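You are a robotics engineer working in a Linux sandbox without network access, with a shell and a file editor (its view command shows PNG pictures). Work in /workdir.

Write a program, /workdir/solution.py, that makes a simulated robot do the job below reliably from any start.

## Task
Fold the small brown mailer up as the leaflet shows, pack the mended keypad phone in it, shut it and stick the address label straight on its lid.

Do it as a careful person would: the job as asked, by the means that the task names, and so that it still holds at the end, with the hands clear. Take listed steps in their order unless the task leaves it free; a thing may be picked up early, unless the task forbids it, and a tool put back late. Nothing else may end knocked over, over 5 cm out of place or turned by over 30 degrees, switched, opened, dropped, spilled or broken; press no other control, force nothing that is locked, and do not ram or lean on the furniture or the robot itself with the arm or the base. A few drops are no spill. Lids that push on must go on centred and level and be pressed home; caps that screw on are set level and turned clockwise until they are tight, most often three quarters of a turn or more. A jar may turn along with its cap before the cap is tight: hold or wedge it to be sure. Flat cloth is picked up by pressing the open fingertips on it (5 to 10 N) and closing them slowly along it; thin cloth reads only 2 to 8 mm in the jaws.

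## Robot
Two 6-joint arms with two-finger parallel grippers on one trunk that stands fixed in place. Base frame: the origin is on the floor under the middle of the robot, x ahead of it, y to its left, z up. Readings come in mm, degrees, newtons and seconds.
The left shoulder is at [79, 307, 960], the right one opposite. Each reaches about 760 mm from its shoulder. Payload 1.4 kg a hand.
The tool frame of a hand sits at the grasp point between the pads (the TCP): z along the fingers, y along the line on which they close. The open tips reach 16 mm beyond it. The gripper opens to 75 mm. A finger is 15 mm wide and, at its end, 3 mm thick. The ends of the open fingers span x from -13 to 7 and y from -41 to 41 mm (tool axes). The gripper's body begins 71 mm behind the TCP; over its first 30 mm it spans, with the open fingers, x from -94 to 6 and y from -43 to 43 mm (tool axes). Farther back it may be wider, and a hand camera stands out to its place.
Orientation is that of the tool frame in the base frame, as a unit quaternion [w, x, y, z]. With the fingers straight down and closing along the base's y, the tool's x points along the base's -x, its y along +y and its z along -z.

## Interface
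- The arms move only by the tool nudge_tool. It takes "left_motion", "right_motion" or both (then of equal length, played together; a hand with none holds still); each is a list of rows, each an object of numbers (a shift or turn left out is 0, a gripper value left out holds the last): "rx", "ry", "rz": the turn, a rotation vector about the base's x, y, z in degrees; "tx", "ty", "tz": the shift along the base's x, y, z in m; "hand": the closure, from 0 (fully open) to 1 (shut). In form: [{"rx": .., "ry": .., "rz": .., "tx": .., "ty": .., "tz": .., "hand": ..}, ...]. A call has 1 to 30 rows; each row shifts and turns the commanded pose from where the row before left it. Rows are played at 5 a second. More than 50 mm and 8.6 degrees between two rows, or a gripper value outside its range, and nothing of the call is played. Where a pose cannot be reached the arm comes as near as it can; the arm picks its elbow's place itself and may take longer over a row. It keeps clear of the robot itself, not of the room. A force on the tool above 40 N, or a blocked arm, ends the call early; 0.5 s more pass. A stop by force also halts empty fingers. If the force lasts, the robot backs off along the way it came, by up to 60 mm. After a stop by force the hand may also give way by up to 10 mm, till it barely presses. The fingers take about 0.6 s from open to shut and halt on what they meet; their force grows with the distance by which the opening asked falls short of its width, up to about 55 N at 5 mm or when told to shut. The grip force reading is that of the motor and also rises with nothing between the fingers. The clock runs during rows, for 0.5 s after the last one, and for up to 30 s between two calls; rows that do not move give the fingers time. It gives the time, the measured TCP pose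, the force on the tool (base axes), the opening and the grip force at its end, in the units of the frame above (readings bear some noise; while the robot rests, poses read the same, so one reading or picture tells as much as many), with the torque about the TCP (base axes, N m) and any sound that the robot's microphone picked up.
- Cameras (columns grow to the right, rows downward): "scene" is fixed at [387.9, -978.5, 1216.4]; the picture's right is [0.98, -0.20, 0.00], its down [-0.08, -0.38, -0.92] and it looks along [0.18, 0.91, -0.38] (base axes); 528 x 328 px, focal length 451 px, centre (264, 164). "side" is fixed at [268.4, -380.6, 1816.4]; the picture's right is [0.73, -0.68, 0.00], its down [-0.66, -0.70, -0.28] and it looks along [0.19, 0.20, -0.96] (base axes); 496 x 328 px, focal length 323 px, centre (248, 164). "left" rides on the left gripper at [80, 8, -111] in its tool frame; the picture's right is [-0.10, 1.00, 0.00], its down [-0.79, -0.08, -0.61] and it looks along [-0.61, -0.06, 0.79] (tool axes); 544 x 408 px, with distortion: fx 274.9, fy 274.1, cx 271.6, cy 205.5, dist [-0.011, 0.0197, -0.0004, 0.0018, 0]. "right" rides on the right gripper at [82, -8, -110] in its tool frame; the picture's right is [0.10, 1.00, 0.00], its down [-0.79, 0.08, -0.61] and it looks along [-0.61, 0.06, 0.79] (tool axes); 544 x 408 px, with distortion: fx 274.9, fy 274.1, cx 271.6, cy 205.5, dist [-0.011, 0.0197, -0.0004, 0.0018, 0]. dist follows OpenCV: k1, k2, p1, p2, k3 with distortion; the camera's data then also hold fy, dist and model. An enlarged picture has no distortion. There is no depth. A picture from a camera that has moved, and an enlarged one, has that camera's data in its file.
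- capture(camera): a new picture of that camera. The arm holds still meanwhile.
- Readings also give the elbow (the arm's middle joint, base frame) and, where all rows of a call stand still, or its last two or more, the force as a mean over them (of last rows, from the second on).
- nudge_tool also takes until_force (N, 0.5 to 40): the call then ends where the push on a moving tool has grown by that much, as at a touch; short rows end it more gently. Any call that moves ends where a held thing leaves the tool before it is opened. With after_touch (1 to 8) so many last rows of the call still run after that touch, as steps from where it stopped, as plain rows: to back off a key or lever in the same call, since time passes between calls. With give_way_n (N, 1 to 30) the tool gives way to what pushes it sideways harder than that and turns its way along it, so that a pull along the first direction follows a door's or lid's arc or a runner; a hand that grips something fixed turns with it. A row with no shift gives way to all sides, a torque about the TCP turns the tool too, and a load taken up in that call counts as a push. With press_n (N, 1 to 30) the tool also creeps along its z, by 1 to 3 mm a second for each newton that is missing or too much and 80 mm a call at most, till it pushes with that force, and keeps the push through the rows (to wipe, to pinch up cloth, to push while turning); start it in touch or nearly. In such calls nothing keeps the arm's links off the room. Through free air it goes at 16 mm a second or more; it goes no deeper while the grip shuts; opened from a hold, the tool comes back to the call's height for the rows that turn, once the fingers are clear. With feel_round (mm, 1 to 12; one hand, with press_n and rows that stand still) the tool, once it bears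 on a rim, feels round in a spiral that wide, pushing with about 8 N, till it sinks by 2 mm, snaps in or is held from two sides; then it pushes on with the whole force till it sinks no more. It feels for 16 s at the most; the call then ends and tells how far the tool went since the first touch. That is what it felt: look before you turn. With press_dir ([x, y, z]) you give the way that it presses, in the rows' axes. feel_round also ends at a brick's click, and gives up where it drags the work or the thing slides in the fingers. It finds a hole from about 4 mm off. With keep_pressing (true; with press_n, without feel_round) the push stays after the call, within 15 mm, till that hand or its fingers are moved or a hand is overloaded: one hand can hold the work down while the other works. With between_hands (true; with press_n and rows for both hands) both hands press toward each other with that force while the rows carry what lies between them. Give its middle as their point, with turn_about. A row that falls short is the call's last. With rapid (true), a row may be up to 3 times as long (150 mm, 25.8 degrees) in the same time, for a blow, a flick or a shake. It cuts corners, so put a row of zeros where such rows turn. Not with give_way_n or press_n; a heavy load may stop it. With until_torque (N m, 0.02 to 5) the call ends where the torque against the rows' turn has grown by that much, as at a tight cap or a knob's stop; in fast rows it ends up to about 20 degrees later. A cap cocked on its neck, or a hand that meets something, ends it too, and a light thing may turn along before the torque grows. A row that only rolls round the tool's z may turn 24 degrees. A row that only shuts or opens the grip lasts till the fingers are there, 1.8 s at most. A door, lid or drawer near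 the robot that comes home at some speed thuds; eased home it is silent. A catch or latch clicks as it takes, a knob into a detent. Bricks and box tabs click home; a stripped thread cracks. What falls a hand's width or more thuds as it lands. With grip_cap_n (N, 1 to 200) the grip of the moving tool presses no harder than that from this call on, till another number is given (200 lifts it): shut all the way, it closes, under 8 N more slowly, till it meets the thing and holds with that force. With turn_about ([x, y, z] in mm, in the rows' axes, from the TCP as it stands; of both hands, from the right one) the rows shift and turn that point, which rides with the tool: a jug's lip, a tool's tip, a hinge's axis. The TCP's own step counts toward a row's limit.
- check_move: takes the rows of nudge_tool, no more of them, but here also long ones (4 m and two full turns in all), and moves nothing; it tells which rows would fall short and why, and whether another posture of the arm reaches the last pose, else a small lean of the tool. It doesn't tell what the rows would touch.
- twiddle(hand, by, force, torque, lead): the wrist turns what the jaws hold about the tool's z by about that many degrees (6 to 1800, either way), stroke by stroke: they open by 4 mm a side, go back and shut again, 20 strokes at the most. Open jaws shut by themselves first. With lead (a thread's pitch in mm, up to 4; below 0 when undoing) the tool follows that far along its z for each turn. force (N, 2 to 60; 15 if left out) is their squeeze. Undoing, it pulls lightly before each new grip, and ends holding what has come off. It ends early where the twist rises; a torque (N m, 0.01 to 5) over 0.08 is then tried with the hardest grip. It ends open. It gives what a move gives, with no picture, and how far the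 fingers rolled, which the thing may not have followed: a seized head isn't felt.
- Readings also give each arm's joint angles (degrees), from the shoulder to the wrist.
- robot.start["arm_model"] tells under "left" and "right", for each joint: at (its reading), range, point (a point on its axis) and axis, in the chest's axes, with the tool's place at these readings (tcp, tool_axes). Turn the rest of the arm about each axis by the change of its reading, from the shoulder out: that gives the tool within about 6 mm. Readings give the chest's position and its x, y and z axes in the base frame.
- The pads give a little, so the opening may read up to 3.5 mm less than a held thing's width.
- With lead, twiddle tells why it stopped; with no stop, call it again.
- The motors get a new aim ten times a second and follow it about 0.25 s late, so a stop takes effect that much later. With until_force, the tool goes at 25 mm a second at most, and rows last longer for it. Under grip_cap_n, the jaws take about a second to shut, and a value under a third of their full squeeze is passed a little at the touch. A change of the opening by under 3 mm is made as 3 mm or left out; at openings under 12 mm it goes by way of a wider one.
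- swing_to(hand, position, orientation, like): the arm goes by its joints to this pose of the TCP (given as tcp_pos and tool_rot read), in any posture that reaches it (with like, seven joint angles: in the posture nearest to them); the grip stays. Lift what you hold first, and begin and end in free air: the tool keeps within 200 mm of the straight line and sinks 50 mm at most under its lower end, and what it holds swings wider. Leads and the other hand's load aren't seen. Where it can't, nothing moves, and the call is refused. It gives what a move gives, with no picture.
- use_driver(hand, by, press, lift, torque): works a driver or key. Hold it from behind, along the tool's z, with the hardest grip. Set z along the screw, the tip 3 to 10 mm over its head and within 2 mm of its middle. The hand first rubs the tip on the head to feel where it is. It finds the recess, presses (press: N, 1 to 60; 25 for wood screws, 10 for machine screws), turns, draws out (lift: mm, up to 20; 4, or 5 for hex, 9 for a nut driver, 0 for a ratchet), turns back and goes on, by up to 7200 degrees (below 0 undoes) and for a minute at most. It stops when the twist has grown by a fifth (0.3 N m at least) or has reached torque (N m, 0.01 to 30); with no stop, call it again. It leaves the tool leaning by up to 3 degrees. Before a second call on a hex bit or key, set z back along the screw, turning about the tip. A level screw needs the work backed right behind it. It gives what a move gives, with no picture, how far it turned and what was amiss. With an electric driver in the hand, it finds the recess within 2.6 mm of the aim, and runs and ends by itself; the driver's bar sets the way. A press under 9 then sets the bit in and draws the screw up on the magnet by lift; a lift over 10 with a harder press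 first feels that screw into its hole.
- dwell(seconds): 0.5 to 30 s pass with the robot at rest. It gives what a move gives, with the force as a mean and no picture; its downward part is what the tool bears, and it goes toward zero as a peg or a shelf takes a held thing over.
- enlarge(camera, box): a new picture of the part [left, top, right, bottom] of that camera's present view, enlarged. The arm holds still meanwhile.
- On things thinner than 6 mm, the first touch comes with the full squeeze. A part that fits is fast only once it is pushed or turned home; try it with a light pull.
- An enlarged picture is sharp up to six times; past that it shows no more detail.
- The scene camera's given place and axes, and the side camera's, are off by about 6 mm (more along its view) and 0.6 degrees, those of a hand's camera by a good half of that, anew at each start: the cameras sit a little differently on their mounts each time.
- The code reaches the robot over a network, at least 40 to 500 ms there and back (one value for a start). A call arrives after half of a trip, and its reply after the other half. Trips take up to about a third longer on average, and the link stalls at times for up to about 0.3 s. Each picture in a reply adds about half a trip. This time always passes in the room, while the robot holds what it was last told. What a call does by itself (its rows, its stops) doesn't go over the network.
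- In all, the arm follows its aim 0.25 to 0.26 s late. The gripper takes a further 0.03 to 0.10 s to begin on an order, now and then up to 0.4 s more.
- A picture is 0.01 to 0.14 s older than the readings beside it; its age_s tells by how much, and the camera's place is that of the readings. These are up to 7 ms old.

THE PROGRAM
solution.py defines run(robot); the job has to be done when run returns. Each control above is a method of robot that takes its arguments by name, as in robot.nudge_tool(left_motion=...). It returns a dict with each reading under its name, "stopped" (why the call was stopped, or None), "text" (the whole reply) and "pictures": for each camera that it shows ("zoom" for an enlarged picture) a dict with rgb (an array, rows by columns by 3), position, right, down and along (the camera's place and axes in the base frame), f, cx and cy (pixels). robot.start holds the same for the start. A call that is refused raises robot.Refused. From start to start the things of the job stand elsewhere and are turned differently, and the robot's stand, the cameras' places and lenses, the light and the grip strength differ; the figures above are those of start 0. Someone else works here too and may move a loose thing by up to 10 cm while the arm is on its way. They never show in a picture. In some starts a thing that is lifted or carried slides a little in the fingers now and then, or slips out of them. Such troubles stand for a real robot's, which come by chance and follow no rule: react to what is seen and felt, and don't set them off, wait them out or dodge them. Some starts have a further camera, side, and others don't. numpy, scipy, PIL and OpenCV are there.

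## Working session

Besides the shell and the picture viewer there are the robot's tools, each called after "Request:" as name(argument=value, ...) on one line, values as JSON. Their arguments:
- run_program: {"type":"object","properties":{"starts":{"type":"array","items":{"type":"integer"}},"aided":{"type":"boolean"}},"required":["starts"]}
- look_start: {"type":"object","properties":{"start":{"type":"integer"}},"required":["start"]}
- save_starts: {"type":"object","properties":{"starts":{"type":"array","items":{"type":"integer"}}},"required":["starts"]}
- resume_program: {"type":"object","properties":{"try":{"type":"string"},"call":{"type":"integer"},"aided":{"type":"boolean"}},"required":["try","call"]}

Start 0 reads:
t: 0.0
left_tcp_pos: [299.2, 403.9, 1004.8]
left_tool_rot: [-0.004, -0.005, 1.0, 0.001]
left_ft_force: [-0.2, 0.2, 0.0]
left_ft_torque: [0.01, 0.04, -0.01]
left_width: 74.9
left_grip_force: 0.1
left_joint angles: [-20.1, 7.1, 0.0, 91.5, 81.8, 90.3, -19.4]
left_elbow: [109.0, 318.0, 1222.1]
right_tcp_pos: [214.1, -511.4, 999.8]
right_tool_rot: [-0.002, 0.005, 1.0, -0.002]
right_ft_force: [0.3, -0.2, -0.6]
right_ft_torque: [0.0, -0.03, -0.02]
right_width: 74.9
right_grip_force: 0.0
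right_joint angles: [-46.7, 4.1, 0.0, 95.9, 80.1, 90.3, -46.1]
right_elbow: [87.1, -328.1, 1223.1]
chest position: [-0.0, -0.1, 959.9]
chest axes: [[1.0, 0.0, 0.0], [0.0, 1.0, 0.0], [0.0, 0.0, 1.0]]
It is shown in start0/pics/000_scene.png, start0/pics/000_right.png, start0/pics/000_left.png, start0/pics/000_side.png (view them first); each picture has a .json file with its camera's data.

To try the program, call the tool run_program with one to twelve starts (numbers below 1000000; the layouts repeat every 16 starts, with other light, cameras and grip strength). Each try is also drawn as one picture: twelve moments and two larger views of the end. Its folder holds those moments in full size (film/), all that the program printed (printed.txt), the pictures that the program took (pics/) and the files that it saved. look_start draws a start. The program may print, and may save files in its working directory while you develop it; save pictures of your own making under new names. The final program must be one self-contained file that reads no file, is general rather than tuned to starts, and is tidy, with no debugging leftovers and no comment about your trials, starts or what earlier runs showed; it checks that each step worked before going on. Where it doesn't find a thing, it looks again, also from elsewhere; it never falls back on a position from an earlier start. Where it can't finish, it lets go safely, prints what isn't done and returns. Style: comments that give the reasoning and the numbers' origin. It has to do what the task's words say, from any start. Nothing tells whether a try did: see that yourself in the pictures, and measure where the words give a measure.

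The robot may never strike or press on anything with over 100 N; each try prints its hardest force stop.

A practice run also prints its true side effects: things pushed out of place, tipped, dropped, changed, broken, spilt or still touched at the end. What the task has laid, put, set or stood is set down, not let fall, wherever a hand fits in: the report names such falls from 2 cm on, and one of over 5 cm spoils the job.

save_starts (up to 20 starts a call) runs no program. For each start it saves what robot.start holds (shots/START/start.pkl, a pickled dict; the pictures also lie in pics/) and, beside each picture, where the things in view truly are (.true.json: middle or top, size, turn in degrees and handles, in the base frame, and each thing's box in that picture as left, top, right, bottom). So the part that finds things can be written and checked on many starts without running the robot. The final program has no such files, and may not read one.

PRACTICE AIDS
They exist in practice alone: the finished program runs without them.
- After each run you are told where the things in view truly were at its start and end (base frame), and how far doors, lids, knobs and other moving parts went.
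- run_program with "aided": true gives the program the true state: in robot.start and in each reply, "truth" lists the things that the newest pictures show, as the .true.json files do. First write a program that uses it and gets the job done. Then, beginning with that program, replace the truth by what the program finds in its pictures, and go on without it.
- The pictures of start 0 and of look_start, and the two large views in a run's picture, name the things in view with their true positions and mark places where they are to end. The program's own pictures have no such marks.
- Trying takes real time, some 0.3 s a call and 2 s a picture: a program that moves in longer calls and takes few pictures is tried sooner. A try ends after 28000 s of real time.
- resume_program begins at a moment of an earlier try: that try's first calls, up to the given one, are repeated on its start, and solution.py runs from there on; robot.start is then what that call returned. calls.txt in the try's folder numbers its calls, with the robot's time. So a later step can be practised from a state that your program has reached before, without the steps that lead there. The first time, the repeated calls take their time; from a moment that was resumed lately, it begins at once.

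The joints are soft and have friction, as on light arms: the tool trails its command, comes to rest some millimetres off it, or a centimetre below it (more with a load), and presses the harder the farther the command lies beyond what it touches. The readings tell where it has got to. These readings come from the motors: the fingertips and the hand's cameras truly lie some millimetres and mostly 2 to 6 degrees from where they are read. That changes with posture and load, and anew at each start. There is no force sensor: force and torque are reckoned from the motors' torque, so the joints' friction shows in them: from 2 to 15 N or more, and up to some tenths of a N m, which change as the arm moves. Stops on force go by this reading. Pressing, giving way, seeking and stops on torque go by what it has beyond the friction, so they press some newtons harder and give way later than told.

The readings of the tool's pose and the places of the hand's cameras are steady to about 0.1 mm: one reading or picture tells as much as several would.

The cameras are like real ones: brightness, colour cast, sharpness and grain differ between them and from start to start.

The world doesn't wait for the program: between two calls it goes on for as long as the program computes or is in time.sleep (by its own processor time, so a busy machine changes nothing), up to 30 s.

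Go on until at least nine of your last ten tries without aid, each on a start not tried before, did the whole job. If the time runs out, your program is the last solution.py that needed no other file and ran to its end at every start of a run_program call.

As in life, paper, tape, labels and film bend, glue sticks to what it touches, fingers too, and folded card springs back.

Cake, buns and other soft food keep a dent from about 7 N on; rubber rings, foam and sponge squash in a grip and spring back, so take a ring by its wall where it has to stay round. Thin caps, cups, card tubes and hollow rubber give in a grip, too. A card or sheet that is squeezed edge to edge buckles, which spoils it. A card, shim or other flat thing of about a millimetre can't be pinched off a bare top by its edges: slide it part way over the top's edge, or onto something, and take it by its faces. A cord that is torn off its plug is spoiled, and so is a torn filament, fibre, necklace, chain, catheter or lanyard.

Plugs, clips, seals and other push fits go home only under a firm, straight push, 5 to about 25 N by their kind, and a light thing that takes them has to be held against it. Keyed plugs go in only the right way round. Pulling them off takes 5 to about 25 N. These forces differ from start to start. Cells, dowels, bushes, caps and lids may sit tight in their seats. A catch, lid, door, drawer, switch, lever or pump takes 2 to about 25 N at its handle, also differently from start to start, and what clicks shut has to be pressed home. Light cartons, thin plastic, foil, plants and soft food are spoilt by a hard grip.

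```bash
cd /workdir; ls -laR . | head -50; cat start0/pics/*.json; nproc; free -g; python3 --version
```

```text
.:
total 16
drwxr-xr-x  4 agent agent 4096 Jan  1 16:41 .
drwxr-xr-x 22 root  root  4096 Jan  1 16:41 ..
drwxr-xr-x  2 agent agent 4096 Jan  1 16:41 pics
drwxr-xr-x  3 agent agent 4096 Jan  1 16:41 start0

./pics:
total 8
drwxr-xr-x 2 agent agent 4096 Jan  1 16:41 .
drwxr-xr-x 4 agent agent 4096 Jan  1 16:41 ..

./start0:
total 12
drwxr-xr-x 3 agent agent 4096 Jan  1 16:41 .
drwxr-xr-x 4 agent agent 4096 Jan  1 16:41 ..
drwxr-xr-x 2 agent agent 4096 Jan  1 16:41 pics

./start0/pics:
total 1080
drwxr-xr-x 2 agent agent   4096 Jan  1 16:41 .
drwxr-xr-x 3 agent agent   4096 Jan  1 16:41 ..
-rw-r--r-- 1 agent agent    273 Jan  1  1970 000_left.json
-rw-r--r-- 1 agent agent 299193 Jan  1  1970 000_left.png
-rw-r--r-- 1 agent agent    274 Jan  1  1970 000_right.json
-rw-r--r-- 1 agent agent 263022 Jan  1  1970 000_right.png
-rw-r--r-- 1 agent agent    195 Jan  1  1970 000_scene.json
-rw-r--r-- 1 agent agent 264025 Jan  1  1970 000_scene.png
-rw-r--r-- 1 agent agent    197 Jan  1  1970 000_side.json
-rw-r--r-- 1 agent agent 245614 Jan  1  1970 000_side.png
{"position": [219.5, 410.6, 1116.1], "right": [0.087, 0.9962, 0.0017], "down": [0.793, -0.0702, 0.6051], "along": [0.6029, -0.0513, -0.7961], "f": 274.9, "cx": 271.6, "cy": 205.5, "fy": 274.1, "dist": [-0.011, 0.0197, -0.0004, 0.0018, 0], "model": "radial", "age_s": 0.048}{"position": [133.1, -518.3, 1110.2], "right": [-0.0869, 0.9962, -0.0023], "down": [0.791, 0.0705, 0.6077], "along": [0.6056, 0.051, -0.7941], "f": 274.9, "cx": 271.6, "cy": 205.5, "fy": 274.1, "dist": [-0.011, 0.0197, -0.0004, 0.0018, 0], "model": "radial", "age_s": 0.048}{"position": [387.9, -978.5, 1216.4], "right": [0.9802, -0.1981, 0.0], "down":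 [-0.0759, -0.3754, -0.9238], "along": [0.183, 0.9054, -0.383], "f": 450.6, "cx": 264.0, "cy": 164.0, "age_s": 0.021}{"position": [268.4, -380.6, 1816.4], "right": [0.7286, -0.6849, 0.0], "down": [-0.6575, -0.6994, -0.2802], "along": [0.1919, 0.2042, -0.9599], "f": 323.4, "cx": 248.0, "cy": 164.0, "age_s": 0.032}2
               total        used        free      shared  buff/cache   available
Mem:               3           0           3           0           0           3
Swap:              0           0           0
Python 3.13.15
```

View /workdir/start0/pics/000_scene.png

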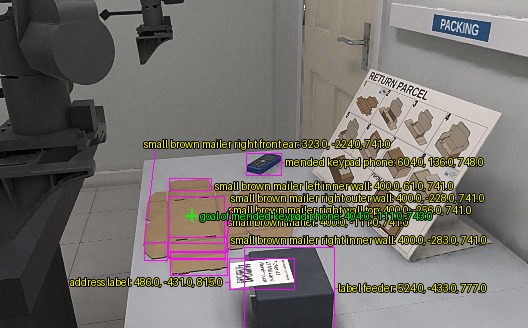

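View /workdir/start0/pics/000_right.png

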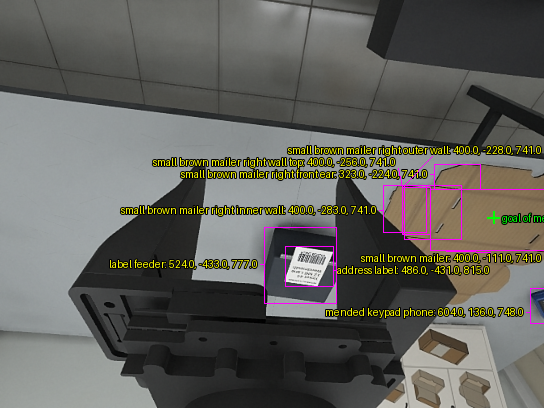

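View /workdir/start0/pics/000_left.png

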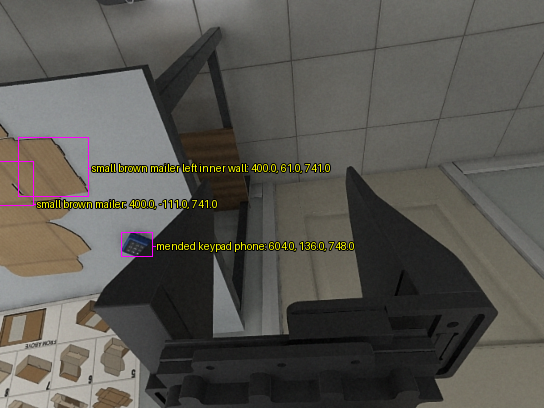

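View /workdir/start0/pics/000_side.png

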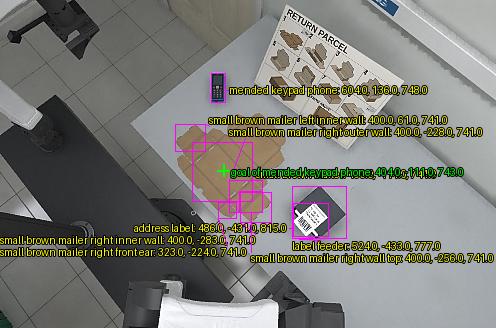

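Request:
save_starts(starts=[0,1,2,3,4,5,6,7,8,9,10,11,12,13,14,15])

```text
shots/0: start.pkl, pics/000_scene.true.json, pics/000_right.true.json, pics/000_left.true.json, pics/000_side.true.json
shots/1: start.pkl, pics/000_scene.true.json, pics/000_right.true.json, pics/000_left.true.json, pics/000_side.true.json
shots/2: start.pkl, pics/000_scene.true.json, pics/000_right.true.json, pics/000_left.true.json, pics/000_side.true.json
shots/3: start.pkl, pics/000_scene.true.json, pics/000_right.true.json, pics/000_left.true.json, pics/000_side.true.json
shots/4: start.pkl, pics/000_scene.true.json, pics/000_right.true.json, pics/000_left.true.json, pics/000_side.true.json
shots/5: start.pkl, pics/000_scene.true.json, pics/000_right.true.json, pics/000_left.true.json, pics/000_side.true.json
shots/6: start.pkl, pics/000_scene.true.json, pics/000_right.true.json, pics/000_left.true.json, pics/000_side.true.json
shots/7: start.pkl, pics/000_scene.true.json, pics/000_right.true.json, pics/000_left.true.json, pics/000_side.true.json
shots/8: start.pkl, pics/000_scene.true.json, pics/000_right.true.json, pics/000_left.true.json, pics/000_side.true.json
shots/9: start.pkl, pics/000_scene.true.json, pics/000_right.true.json, pics/000_left.true.json, pics/000_side.true.json
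shots/10: start.pkl, pics/000_scene.true.json, pics/000_right.true.json, pics/000_left.true.json, pics/000_side.true.json
shots/11: start.pkl, pics/000_scene.true.json, pics/000_right.true.json, pics/000_left.true.json, pics/000_side.true.json
shots/12: start.pkl, pics/000_scene.true.json, pics/000_right.true.json, pics/000_left.true.json, pics/000_side.true.json
shots/13: start.pkl, pics/000_scene.true.json, pics/000_right.true.json, pics/000_left.true.json, pics/000_side.true.json
shots/14: start.pkl, pics/000_scene.true.json, pics/000_right.true.json, pics/000_left.true.json, pics/000_side.true.json
shots/15: start.pkl, pics/000_scene.true.json, pics/000_right.true.json, pics/000_left.true.json, pics/000_side.true.json
```

```bash
cd /workdir; ls shots/0 shots/0/pics; for c in scene right left side; do echo $c; cat shots/0/pics/000_$c.true.json; echo; done; python3 -c "
import pickle
d=pickle.load(open('shots/0/start.pkl','rb'))
for k,v in d.items():
    if k!='pictures': print(k,':',v)
for k,v in d['pictures'].items(): print(k,{a:(b if a!='rgb' else b.shape) for a,b in v.items()})
"; pip list 2>/dev/null
```

```text
shots/0:
pics
start.pkl

shots/0/pics:
000_left.json
000_left.png
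000_left.true.json
000_right.json
000_right.png
000_right.true.json
000_scene.json
000_scene.png
000_scene.true.json
000_side.json
000_side.png
000_side.true.json
scene
{"time_s": 0.0, "things": [{"name": "small brown mailer", "centre": [400.0, -111.0, 741.0], "size": [186.0, 108.0, 3.0], "yaw": -90.0, "tilt": 0, "foot_top_z": [740.0, 743.0], "box": [168, 196, 224, 243]}, {"name": "mended keypad phone", "centre": [604.0, 136.0, 748.0], "size": [112.0, 48.0, 17.0], "yaw": -133.0, "tilt": 0, "foot_top_z": [740.0, 757.0], "box": [246, 153, 281, 175]}, {"name": "small brown mailer inside", "top": [404.0, -111.0, 743.0], "size": [142.0, 81.0], "yaw": -90.0}, {"name": "address label", "centre": [486.0, -431.0, 815.0], "size": [60.0, 90.0, 0.0], "yaw": -94.0, "tilt": 0, "foot_top_z": [814.0, 816.0], "box": [229, 258, 294, 289]}, {"name": "small brown mailer right inner wall", "centre": [400.0, -283.0, 741.0], "handles": [[400.0, -298.0, 741.0]], "moves": "turns", "axis": [-1.0, 0.0, 0.0], "pivot": [400.0, -259.0, 741.0], "now": 0.0, "shut_open": [90.0, 0.0], "box": [170, 252, 227, 275]}, {"name": "label feeder", "centre": [524.0, -433.0, 777.0], "size": [120.0, 118.0, 75.0], "yaw": -94.0, "tilt": 0, "foot_top_z": [740.0, 815.0], "box": [244, 247, 334, 328]}, {"name": "small brown mailer right front ear", "centre": [323.0, -224.0, 741.0], "handles": [[327.0, -243.0, 741.0]], "moves": "turns", "axis": [-1.0, 0.0, 0.0], "pivot": [321.0, -201.0, 741.0], "now": -0.0, "shut_open": [90.0, 0.0], "box": [144, 242, 167, 260]}, {"name": "small brown mailer right wall top", "centre": [400.0, -256.0, 741.0], "moves": "turns", "axis": [-1.0, 0.0, 0.0], "pivot": [400.0, -252.0, 741.0], "now": 0.0, "shut_open": [90.0, 0.0], "box": [170, 251, 225, 259]}, {"name": "small brown mailer right outer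 wall", "centre": [400.0, -228.0, 741.0], "moves": "turns", "axis": [-1.0, 0.0, 0.0], "pivot": [400.0, -204.0, 741.0], "now": 0.0, "shut_open": [90.0, 0.0], "box": [168, 237, 227, 258]}, {"name": "small brown mailer left inner wall", "centre": [400.0, 61.0, 741.0], "handles": [[400.0, 77.0, 741.0]], "moves": "turns", "axis": [1.0, 0.0, 0.0], "pivot": [400.0, 37.0, 741.0], "now": 0.0, "shut_open": [90.0, 0.0], "box": [169, 178, 211, 190]}]}
right
{"time_s": 0.0, "things": [{"name": "small brown mailer", "centre": [400.0, -111.0, 741.0], "size": [186.0, 108.0, 3.0], "yaw": -90.0, "tilt": 0, "foot_top_z": [740.0, 743.0], "box": [430, 189, 551, 250]}, {"name": "mended keypad phone", "centre": [604.0, 136.0, 748.0], "size": [112.0, 48.0, 17.0], "yaw": -133.0, "tilt": 0, "foot_top_z": [740.0, 757.0], "box": [530, 288, 552, 323]}, {"name": "small brown mailer inside", "top": [404.0, -111.0, 743.0], "size": [142.0, 81.0], "yaw": -90.0}, {"name": "address label", "centre": [486.0, -431.0, 815.0], "size": [60.0, 90.0, 0.0], "yaw": -94.0, "tilt": 0, "foot_top_z": [814.0, 816.0], "box": [285, 246, 333, 286]}, {"name": "small brown mailer right inner wall", "centre": [400.0, -283.0, 741.0], "handles": [[400.0, -298.0, 741.0]], "moves": "turns", "axis": [-1.0, 0.0, 0.0], "pivot": [400.0, -259.0, 741.0], "now": 0.0, "shut_open": [90.0, 0.0], "box": [383, 185, 426, 232]}, {"name": "label feeder", "centre": [524.0, -433.0, 777.0], "size": [120.0, 118.0, 75.0], "yaw": -94.0, "tilt": 0, "foot_top_z": [740.0, 815.0], "box": [264, 227, 336, 303]}, {"name": "small brown mailer right front ear", "centre": [323.0, -224.0, 741.0], "handles": [[327.0, -243.0, 741.0]], "moves": "turns", "axis": [-1.0, 0.0, 0.0], "pivot": [321.0, -201.0, 741.0], "now": -0.0, "shut_open": [90.0, 0.0], "box": [434, 164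, 480, 189]}, {"name": "small brown mailer right wall top", "centre": [400.0, -256.0, 741.0], "moves": "turns", "axis": [-1.0, 0.0, 0.0], "pivot": [400.0, -252.0, 741.0], "now": 0.0, "shut_open": [90.0, 0.0], "box": [402, 187, 430, 234]}, {"name": "small brown mailer right outer wall", "centre": [400.0, -228.0, 741.0], "moves": "turns", "axis": [-1.0, 0.0, 0.0], "pivot": [400.0, -204.0, 741.0], "now": 0.0, "shut_open": [90.0, 0.0], "box": [404, 185, 461, 239]}, {"name": "small brown mailer left inner wall", "centre": [400.0, 61.0, 741.0], "handles": [[400.0, 77.0, 741.0]], "moves": "turns", "axis": [1.0, 0.0, 0.0], "pivot": [400.0, 37.0, 741.0], "now": 0.0, "shut_open": [90.0, 0.0]}]}
left
{"time_s": 0.0, "things": [{"name": "small brown mailer", "centre": [400.0, -111.0, 741.0], "size": [186.0, 108.0, 3.0], "yaw": -90.0, "tilt": 0, "foot_top_z": [740.0, 743.0], "box": [-5, 161, 33, 205]}, {"name": "mended keypad phone", "centre": [604.0, 136.0, 748.0], "size": [112.0, 48.0, 17.0], "yaw": -133.0, "tilt": 0, "foot_top_z": [740.0, 757.0], "box": [121, 232, 152, 256]}, {"name": "small brown mailer inside", "top": [404.0, -111.0, 743.0], "size": [142.0, 81.0], "yaw": -90.0}, {"name": "address label", "centre": [486.0, -431.0, 815.0], "size": [60.0, 90.0, 0.0], "yaw": -94.0, "tilt": 0, "foot_top_z": [814.0, 816.0]}, {"name": "small brown mailer right inner wall", "centre": [400.0, -283.0, 741.0], "handles": [[400.0, -298.0, 741.0]], "moves": "turns", "axis": [-1.0, 0.0, 0.0], "pivot": [400.0, -259.0, 741.0], "now": 0.0, "shut_open": [90.0, 0.0]}, {"name": "label feeder", "centre": [524.0, -433.0, 777.0], "size": [120.0, 118.0, 75.0], "yaw": -94.0, "tilt": 0, "foot_top_z": [740.0, 815.0]}, {"name": "small brown mailer right front ear", "centre": [323.0, -224.0, 741.0], "handles":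 [[327.0, -243.0, 741.0]], "moves": "turns", "axis": [-1.0, 0.0, 0.0], "pivot": [321.0, -201.0, 741.0], "now": -0.0, "shut_open": [90.0, 0.0]}, {"name": "small brown mailer right wall top", "centre": [400.0, -256.0, 741.0], "moves": "turns", "axis": [-1.0, 0.0, 0.0], "pivot": [400.0, -252.0, 741.0], "now": 0.0, "shut_open": [90.0, 0.0]}, {"name": "small brown mailer right outer wall", "centre": [400.0, -228.0, 741.0], "moves": "turns", "axis": [-1.0, 0.0, 0.0], "pivot": [400.0, -204.0, 741.0], "now": 0.0, "shut_open": [90.0, 0.0]}, {"name": "small brown mailer left inner wall", "centre": [400.0, 61.0, 741.0], "handles": [[400.0, 77.0, 741.0]], "moves": "turns", "axis": [1.0, 0.0, 0.0], "pivot": [400.0, 37.0, 741.0], "now": 0.0, "shut_open": [90.0, 0.0], "box": [18, 137, 88, 196]}]}
side
{"time_s": 0.0, "things": [{"name": "small brown mailer", "centre": [400.0, -111.0, 741.0], "size": [186.0, 108.0, 3.0], "yaw": -90.0, "tilt": 0, "foot_top_z": [740.0, 743.0], "box": [192, 142, 252, 201]}, {"name": "mended keypad phone", "centre": [604.0, 136.0, 748.0], "size": [112.0, 48.0, 17.0], "yaw": -133.0, "tilt": 0, "foot_top_z": [740.0, 757.0], "box": [211, 73, 225, 102]}, {"name": "small brown mailer inside", "top": [404.0, -111.0, 743.0], "size": [142.0, 81.0], "yaw": -90.0}, {"name": "address label", "centre": [486.0, -431.0, 815.0], "size": [60.0, 90.0, 0.0], "yaw": -94.0, "tilt": 0, "foot_top_z": [814.0, 816.0], "box": [293, 203, 328, 236]}, {"name": "small brown mailer right inner wall", "centre": [400.0, -283.0, 741.0], "handles": [[400.0, -298.0, 741.0]], "moves": "turns", "axis": [-1.0, 0.0, 0.0], "pivot": [400.0, -259.0, 741.0], "now": 0.0, "shut_open": [90.0, 0.0], "box": [240, 192, 271, 222]}, {"name": "label feeder", "centre": [524.0, -433.0, 777.0], "size": [120.0,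 118.0, 75.0], "yaw": -94.0, "tilt": 0, "foot_top_z": [740.0, 815.0], "box": [292, 186, 346, 238]}, {"name": "small brown mailer right front ear", "centre": [323.0, -224.0, 741.0], "handles": [[327.0, -243.0, 741.0]], "moves": "turns", "axis": [-1.0, 0.0, 0.0], "pivot": [321.0, -201.0, 741.0], "now": -0.0, "shut_open": [90.0, 0.0], "box": [218, 202, 236, 218]}, {"name": "small brown mailer right wall top", "centre": [400.0, -256.0, 741.0], "moves": "turns", "axis": [-1.0, 0.0, 0.0], "pivot": [400.0, -252.0, 741.0], "now": 0.0, "shut_open": [90.0, 0.0], "box": [239, 191, 262, 212]}, {"name": "small brown mailer right outer wall", "centre": [400.0, -228.0, 741.0], "moves": "turns", "axis": [-1.0, 0.0, 0.0], "pivot": [400.0, -204.0, 741.0], "now": 0.0, "shut_open": [90.0, 0.0], "box": [229, 180, 262, 212]}, {"name": "small brown mailer left inner wall", "centre": [400.0, 61.0, 741.0], "handles": [[400.0, 77.0, 741.0]], "moves": "turns", "axis": [1.0, 0.0, 0.0], "pivot": [400.0, 37.0, 741.0], "now": 0.0, "shut_open": [90.0, 0.0], "box": [175, 124, 205, 151]}]}
stopped : None
text : t: 0.0
left_tcp_pos: [299.2, 403.9, 1004.8]
left_tool_rot: [-0.004, -0.005, 1.0, 0.001]
left_ft_force: [-0.2, 0.2, 0.0]
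left_ft_torque: [0.01, 0.04, -0.01]
left_width: 74.9
left_grip_force: 0.1
left_joint angles: [-20.1, 7.1, 0.0, 91.5, 81.8, 90.3, -19.4]
left_elbow: [109.0, 318.0, 1222.1]
right_tcp_pos: [214.1, -511.4, 999.8]
right_tool_rot: [-0.002, 0.005, 1.0, -0.002]
right_ft_force: [0.3, -0.2, -0.6]
right_ft_torque: [0.0, -0.03, -0.02]
right_width: 74.9
right_grip_force: 0.0
right_joint angles: [-46.7, 4.1, 0.0, 95.9, 80.1, 90.3, -46.1]
right_elbow: [87.1, -328.1, 1223.1]
chest position: [-0.0, -0.1, 959.9]
chest axes: [[1.0, 0.0, 0.0], [0.0, 1.0, 0.0], [0.0, 0.0, 1.0]]
t : 0.0
left_tcp_pos : [299.2, 403.9, 1004.8]
left_tool_rot : [-0.004, -0.005, 1.0, 0.001]
left_ft_force : [-0.2, 0.2, 0.0]
left_ft_torque : [0.01, 0.04, -0.01]
left_width : 74.9
left_grip_force : 0.1
left_joint angles : [-20.1, 7.1, 0.0, 91.5, 81.8, 90.3, -19.4]
left_elbow : [109.0, 318.0, 1222.1]
right_tcp_pos : [214.1, -511.4, 999.8]
right_tool_rot : [-0.002, 0.005, 1.0, -0.002]
right_ft_force : [0.3, -0.2, -0.6]
right_ft_torque : [0.0, -0.03, -0.02]
right_width : 74.9
right_grip_force : 0.0
right_joint angles : [-46.7, 4.1, 0.0, 95.9, 80.1, 90.3, -46.1]
right_elbow : [87.1, -328.1, 1223.1]
chest position : [-0.0, -0.1, 959.9]
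chest axes : [[1.0, 0.0, 0.0], [0.0, 1.0, 0.0], [0.0, 0.0, 1.0]]
arm_model : {'left': {'at': [-20.06, 7.06, 0.0, 91.54, 81.83, 90.31, -19.45], 'range': [[-148.0, 173.0], [-88.0, 118.0], [0.0, 0.0], [2.0, 175.0], [-88.0, 88.0], [2.0, 178.0], [-118.0, 118.0]], 'point': [[60.0, 300.0, -40.9], [78.8, 306.8, 0.0], [78.8, 306.8, 0.0], [109.3, 318.0, 262.0], [345.2, 404.1, 284.7], [381.8, 417.5, 210.4], [344.4, 404.1, 175.4]], 'axis': [[0.0, 0.0, -1.0], [-0.343, 0.9393, 0.0], [0.0, 0.0, 0.0], [-0.343, 0.9393, 0.0], [-0.343, 0.9393, 0.0], [0.9393, 0.343, -0.0074], [0.0088, -0.0025, 1.0]], 'slides': [False, False, False, False, False, False, False], 'tcp': [299.3, 403.9, 44.8], 'tool_axes': [[-0.9999, -0.0107, 0.0088], [-0.0106, 0.9999, 0.0026], [-0.0088, 0.0025, -1.0]]}, 'right': {'at': [-46.73, 4.09, 0.0, 95.89, 80.14, 90.35, -46.14], 'range': [[-148.0, 173.0], [-88.0, 118.0], [0.0, 0.0], [2.0, 175.0], [-88.0, 88.0], [2.0, 178.0], [-118.0, 118.0]], 'point': [[60.0, -300.0, -40.9], [73.7, -314.5, 0.0], [73.7, -314.5, 0.0], [86.6, -328.2, 263.3], [259.1, -511.5, 280.0], [286.1, -540.2, 205.9], [258.8, -511.5, 170.7]], 'axis': [[0.0, 0.0, 1.0], [0.7282, 0.6854, 0.0], [0.0, 0.0, 0.0], [0.7282, 0.6854, 0.0], [0.7282, 0.6854, 0.0], [-0.6854, 0.7282, 0.002], [-0.0058, -0.0027, -1.0]], 'slides': [False, False, False, False, False, False, False], 'tcp': [214.0, -511.4, 39.9], 'tool_axes': [[-0.9999, 0.0103, 0.0058], [0.0103, 0.9999, -0.0027], [-0.0058, -0.0027, -1.0]]}}
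scene {'position': array([ 387.9, -978.5, 1216.4]), 'right': array([ 0.9802, -0.1981,  0.    ]), 'down': array([-0.0759, -0.3754, -0.9238]), 'along': array([ 0.183 ,  0.9054, -0.383 ]), 'f': 450.6, 'cx': 264.0, 'cy': 164.0, 'age_s': 0.021, 'rgb': (328, 528, 3)}
right {'position': array([ 133.1, -518.3, 1110.2]), 'right': array([-0.0869,  0.9962, -0.0023]), 'down': array([0.791 , 0.0705, 0.6077]), 'along': array([ 0.6056,  0.051 , -0.7941]), 'f': 274.9, 'cx': 271.6, 'cy': 205.5, 'fy': 274.1, 'dist': array([-0.011 ,  0.0197, -0.0004,  0.0018,  0.    ]), 'model': 'radial', 'age_s': 0.048, 'rgb': (408, 544, 3)}
left {'position': array([ 219.5,  410.6, 1116.1]), 'right': array([0.087 , 0.9962, 0.0017]), 'down': array([ 0.793 , -0.0702,  0.6051]), 'along': array([ 0.6029, -0.0513, -0.7961]), 'f': 274.9, 'cx': 271.6, 'cy': 205.5, 'fy': 274.1, 'dist': array([-0.011 ,  0.0197, -0.0004,  0.0018,  0.    ]), 'model': 'radial', 'age_s': 0.048, 'rgb': (408, 544, 3)}
side {'position': array([ 268.4, -380.6, 1816.4]), 'right': array([ 0.7286, -0.6849,  0.    ]), 'down': array([-0.6575, -0.6994, -0.2802]), 'along': array([ 0.1919,  0.2042, -0.9599]), 'f': 323.4, 'cx': 248.0, 'cy': 164.0, 'age_s': 0.032, 'rgb': (328, 496, 3)}
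```

```bash
cd /workdir; python3 -c "
import numpy, scipy, PIL, cv2; print(numpy.__version__, scipy.__version__, PIL.__version__, cv2.__version__)
import importlib
for m in ['matplotlib','mujoco','skimage','sklearn','torch','numba']:
    try: importlib.import_module(m); print(m,'ok')
    except Exception as e: print(m,'no')
"
mkdir -p tools view
python3 - <<'E'
import pickle, json, numpy as np, cv2
from PIL import Image
rows=[]
for s in range(16):
    d=pickle.load(open(f'shots/{s}/start.pkl','rb'))
    t=json.load(open(f'shots/{s}/pics/000_scene.true.json'))
    print(s, d['left_tcp_pos'], d['right_tcp_pos'], d['chest position'], d['pictures']['scene']['position'], d['pictures']['scene']['f'], d['pictures']['scene']['rgb'].shape, d['pictures']['left']['f'])
    for th in t['things']:
        if 'size' in th: print('    ',th['name'],th.get('centre',th.get('top')),th['size'],th['yaw'])
ims=[pickle.load(open(f'shots/{s}/start.pkl','rb'))['pictures'] for s in range(16)]
for cam in ['scene','side']:
    W=np.zeros((4*340,4*540,3),np.uint8)
    for s in range(16):
        im=ims[s][cam]['rgb'][:340,:540]
        W[(s//4)*340:(s//4)*340+im.shape[0],(s%4)*540:(s%4)*540+im.shape[1]]=im
    Image.fromarray(W).save(f'view/all_{cam}.png')
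E
```

```text
2.3.5 1.16.1 12.3.0 4.12.0
matplotlib no
mujoco ok
skimage no
sklearn no
torch no
numba no
0 [299.2, 403.9, 1004.8] [214.1, -511.4, 999.8] [-0.0, -0.1, 959.9] [ 387.9 -978.5 1216.4] 450.6 (328, 528, 3) 274.9
     small brown mailer [400.0, -111.0, 741.0] [186.0, 108.0, 3.0] -90.0
     mended keypad phone [604.0, 136.0, 748.0] [112.0, 48.0, 17.0] -133.0
     small brown mailer inside [404.0, -111.0, 743.0] [142.0, 81.0] -90.0
     address label [486.0, -431.0, 815.0] [60.0, 90.0, 0.0] -94.0
     label feeder [524.0, -433.0, 777.0] [120.0, 118.0, 75.0] -94.0
1 [323.6, 73.5, 957.4] [301.4, -139.7, 1002.3] [0.1, -0.0, 960.0] [ -48.3  618.  1116. ] 436.2 (328, 528, 3) 274.9
     small brown mailer [451.0, -70.0, 741.0] [186.0, 108.0, 3.0] -163.0
     mended keypad phone [386.0, 217.0, 748.0] [112.0, 48.0, 17.0] 10.0
     small brown mailer inside [452.0, -74.0, 743.0] [142.0, 81.0] -163.0
     address label [596.0, -310.0, 815.0] [60.0, 90.0, 0.0] -122.0
2 [357.4, 170.5, 954.7] [255.4, -94.5, 1012.1] [0.3, 0.1, 959.9] [ 236.1  752.8 1217.2] 390.1 (328, 528, 3) 274.9
     small brown mailer [384.0, 17.0, 741.0] [186.0, 108.0, 3.0] 117.0
     mended keypad phone [402.0, 243.0, 748.0] [112.0, 48.0, 17.0] -157.0
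     small brown mailer inside [380.0, 15.0, 743.0] [142.0, 81.0] 117.0
     address label [354.0, -321.0, 815.0] [60.0, 90.0, 0.0] -101.0
3 [267.5, 60.9, 955.8] [311.5, -242.7, 1005.3] [0.1, -0.0, 960.0] [ 385.   735.9 1180.3] 450.6 (328, 528, 3) 274.9
     small brown mailer [346.0, -104.0, 741.0] [186.0, 108.0, 3.0] 108.0
     mended keypad phone [341.0, 186.0, 748.0] [112.0, 48.0, 17.0] 172.0
     small brown mailer inside [343.0, -105.0, 743.0] [142.0, 81.0] 108.0
     address label [389.0, -367.0, 815.0] [60.0, 90.0, 0.0] -98.0
     label feeder [427.0, -372.0, 777.0] [120.0, 118.0, 75.0] -98.0
4 [292.6, 560.1, 954.5] [351.4, -482.5, 956.2] [-0.0, 0.3, 960.2] [ 814.6 1250.8 1400. ] 450.6 (328, 528, 3) 274.9
     small brown mailer [448.0, 98.0, 741.0] [186.0, 108.0, 3.0] -96.0
     mended keypad phone [606.0, 297.0, 748.0] [112.0, 48.0, 17.0] 140.0
     small brown mailer inside [452.0, 98.0, 743.0] [142.0, 81.0] -96.0
     address label [496.0, -251.0, 815.0] [60.0, 90.0, 0.0] -121.0
     label feeder [529.0, -270.0, 777.0] [120.0, 118.0, 75.0] -121.0
5 [266.5, 64.7, 992.3] [247.4, -488.3, 1008.0] [-0.0, -0.1, 959.9] [ 290.   806.8 1064.5] 450.6 (328, 528, 3) 274.9
     small brown mailer [496.0, -34.0, 741.0] [186.0, 108.0, 3.0] -54.0
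     mended keypad phone [360.0, 221.0, 748.0] [112.0, 48.0, 17.0] 146.0
     small brown mailer inside [500.0, -32.0, 743.0] [142.0, 81.0] -54.0
     address label [480.0, -381.0, 815.0] [60.0, 90.0, 0.0] -72.0
     label feeder [516.0, -370.0, 777.0] [120.0, 118.0, 75.0] -72.0
6 [251.9, 477.3, 975.1] [273.6, -448.6, 979.1] [-0.1, 0.0, 959.9] [ 354.9 -892.  1238.4] 450.6 (328, 528, 3) 274.9
     small brown mailer [478.0, 52.0, 741.0] [186.0, 108.0, 3.0] -86.0
     mended keypad phone [536.0, 269.0, 748.0] [112.0, 48.0, 17.0] -13.0
     small brown mailer inside [482.0, 52.0, 743.0] [142.0, 81.0] -86.0
     address label [614.0, -246.0, 815.0] [60.0, 90.0, 0.0] -69.0
7 [303.6, 546.8, 954.6] [265.8, -60.9, 989.0] [-0.1, 0.1, 960.0] [ 171.3 -789.8 1136.3] 450.6 (328, 528, 3) 274.9
     small brown mailer [355.0, 56.0, 741.0] [186.0, 108.0, 3.0] 58.0
     mended keypad phone [546.0, 286.0, 748.0] [112.0, 48.0, 17.0] -52.0
     small brown mailer inside [351.0, 58.0, 743.0] [142.0, 81.0] 58.0
     address label [309.0, -271.0, 815.0] [60.0, 90.0, 0.0] -115.0
     label feeder [344.0, -288.0, 777.0] [120.0, 118.0, 75.0] -115.0
8 [321.5, 231.6, 992.3] [353.9, -478.9, 954.5] [0.0, 0.0, 960.1] [ -46.5 1454.8 1422.2] 450.6 (328, 528, 3) 274.9
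     small brown mailer [485.0, 104.0, 741.0] [186.0, 108.0, 3.0] -99.0
     mended keypad phone [435.0, 325.0, 748.0] [112.0, 48.0, 17.0] -157.0
     small brown mailer inside [489.0, 103.0, 743.0] [142.0, 81.0] -99.0
     address label [470.0, -283.0, 815.0] [60.0, 90.0, 0.0] -109.0
     label feeder [506.0, -295.0, 777.0] [120.0, 118.0, 75.0] -109.0
9 [307.7, 249.7, 953.9] [270.6, -29.1, 976.4] [-0.1, -0.0, 959.8] [ 127.5 1244.1 1119.5] 450.6 (328, 528, 3) 274.9
     small brown mailer [444.0, 127.0, 741.0] [186.0, 108.0, 3.0] -108.0
     mended keypad phone [413.0, 360.0, 748.0] [112.0, 48.0, 17.0] -151.0
     small brown mailer inside [447.0, 126.0, 743.0] [142.0, 81.0] -108.0
     address label [382.0, -178.0, 815.0] [60.0, 90.0, 0.0] -95.0
     label feeder [420.0, -181.0, 777.0] [120.0, 118.0, 75.0] -95.0
10 [256.5, 472.8, 952.3] [268.6, -457.4, 953.1] [-0.2, 0.0, 960.1] [ -26.1 -776.4 1166.9] 450.6 (328, 528, 3) 274.9
     small brown mailer [401.0, 29.0, 741.0] [186.0, 108.0, 3.0] -82.0
     mended keypad phone [525.0, 246.0, 748.0] [112.0, 48.0, 17.0] -43.0
     small brown mailer inside [405.0, 29.0, 743.0] [142.0, 81.0] -82.0
     address label [524.0, -251.0, 815.0] [60.0, 90.0, 0.0] -97.0
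     label feeder [562.0, -256.0, 777.0] [120.0, 118.0, 75.0] -97.0
11 [242.4, 484.8, 1015.1] [282.5, -438.0, 1012.5] [-0.1, -0.0, 960.1] [ 298.3  956.1 1132.7] 450.6 (328, 528, 3) 274.9
     small brown mailer [429.0, 67.0, 741.0] [186.0, 108.0, 3.0] -172.0
     mended keypad phone [463.0, 317.0, 748.0] [112.0, 48.0, 17.0] 137.0
     small brown mailer inside [430.0, 63.0, 743.0] [142.0, 81.0] -172.0
     address label [558.0, -243.0, 815.0] [60.0, 90.0, 0.0] -70.0
     label feeder [594.0, -230.0, 777.0] [120.0, 118.0, 75.0] -70.0
12 [258.1, 472.7, 989.1] [333.2, -512.5, 956.5] [0.1, 0.0, 959.8] [   7.7 -815.7 1263.6] 450.6 (328, 528, 3) 274.9
     small brown mailer [448.0, 25.0, 741.0] [186.0, 108.0, 3.0] -177.0
     mended keypad phone [474.0, 295.0, 748.0] [112.0, 48.0, 17.0] 178.0
     small brown mailer inside [448.0, 21.0, 743.0] [142.0, 81.0] -177.0
     address label [604.0, -274.0, 815.0] [60.0, 90.0, 0.0] -76.0
     label feeder [641.0, -264.0, 777.0] [120.0, 118.0, 75.0] -76.0
13 [350.6, 184.0, 955.3] [352.6, -175.0, 954.9] [0.1, 0.0, 960.1] [ -29.6  687.8 1140.9] 445.6 (328, 528, 3) 274.9
     small brown mailer [326.0, -14.0, 741.0] [186.0, 108.0, 3.0] -102.0
     mended keypad phone [455.0, 284.0, 748.0] [112.0, 48.0, 17.0] 11.0
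     small brown mailer inside [329.0, -15.0, 743.0] [142.0, 81.0] -102.0
     address label [474.0, -252.0, 815.0] [60.0, 90.0, 0.0] -106.0
     label feeder [510.0, -262.0, 777.0] [120.0, 118.0, 75.0] -106.0
14 [271.6, 27.9, 978.1] [276.3, -186.9, 1011.2] [-0.0, -0.0, 959.9] [ 109.6 -913.7 1190.1] 450.6 (328, 528, 3) 274.9
     small brown mailer [373.0, -74.0, 741.0] [186.0, 108.0, 3.0] -81.0
     mended keypad phone [382.0, 185.0, 748.0] [112.0, 48.0, 17.0] -24.0
     small brown mailer inside [377.0, -73.0, 743.0] [142.0, 81.0] -81.0
     address label [375.0, -426.0, 815.0] [60.0, 90.0, 0.0] -77.0
15 [309.2, 245.2, 1024.9] [320.4, -84.1, 955.3] [0.0, 0.1, 959.9] [  49.7 1173.5 1241.8] 450.6 (328, 528, 3) 274.9
     small brown mailer [423.0, 124.0, 741.0] [186.0, 108.0, 3.0] -49.0
     mended keypad phone [396.0, 320.0, 748.0] [112.0, 48.0, 17.0] 30.0
     small brown mailer inside [426.0, 127.0, 743.0] [142.0, 81.0] -49.0
     address label [458.0, -235.0, 815.0] [60.0, 90.0, 0.0] -91.0
     label feeder [496.0, -236.0, 777.0] [120.0, 118.0, 75.0] -91.0
```

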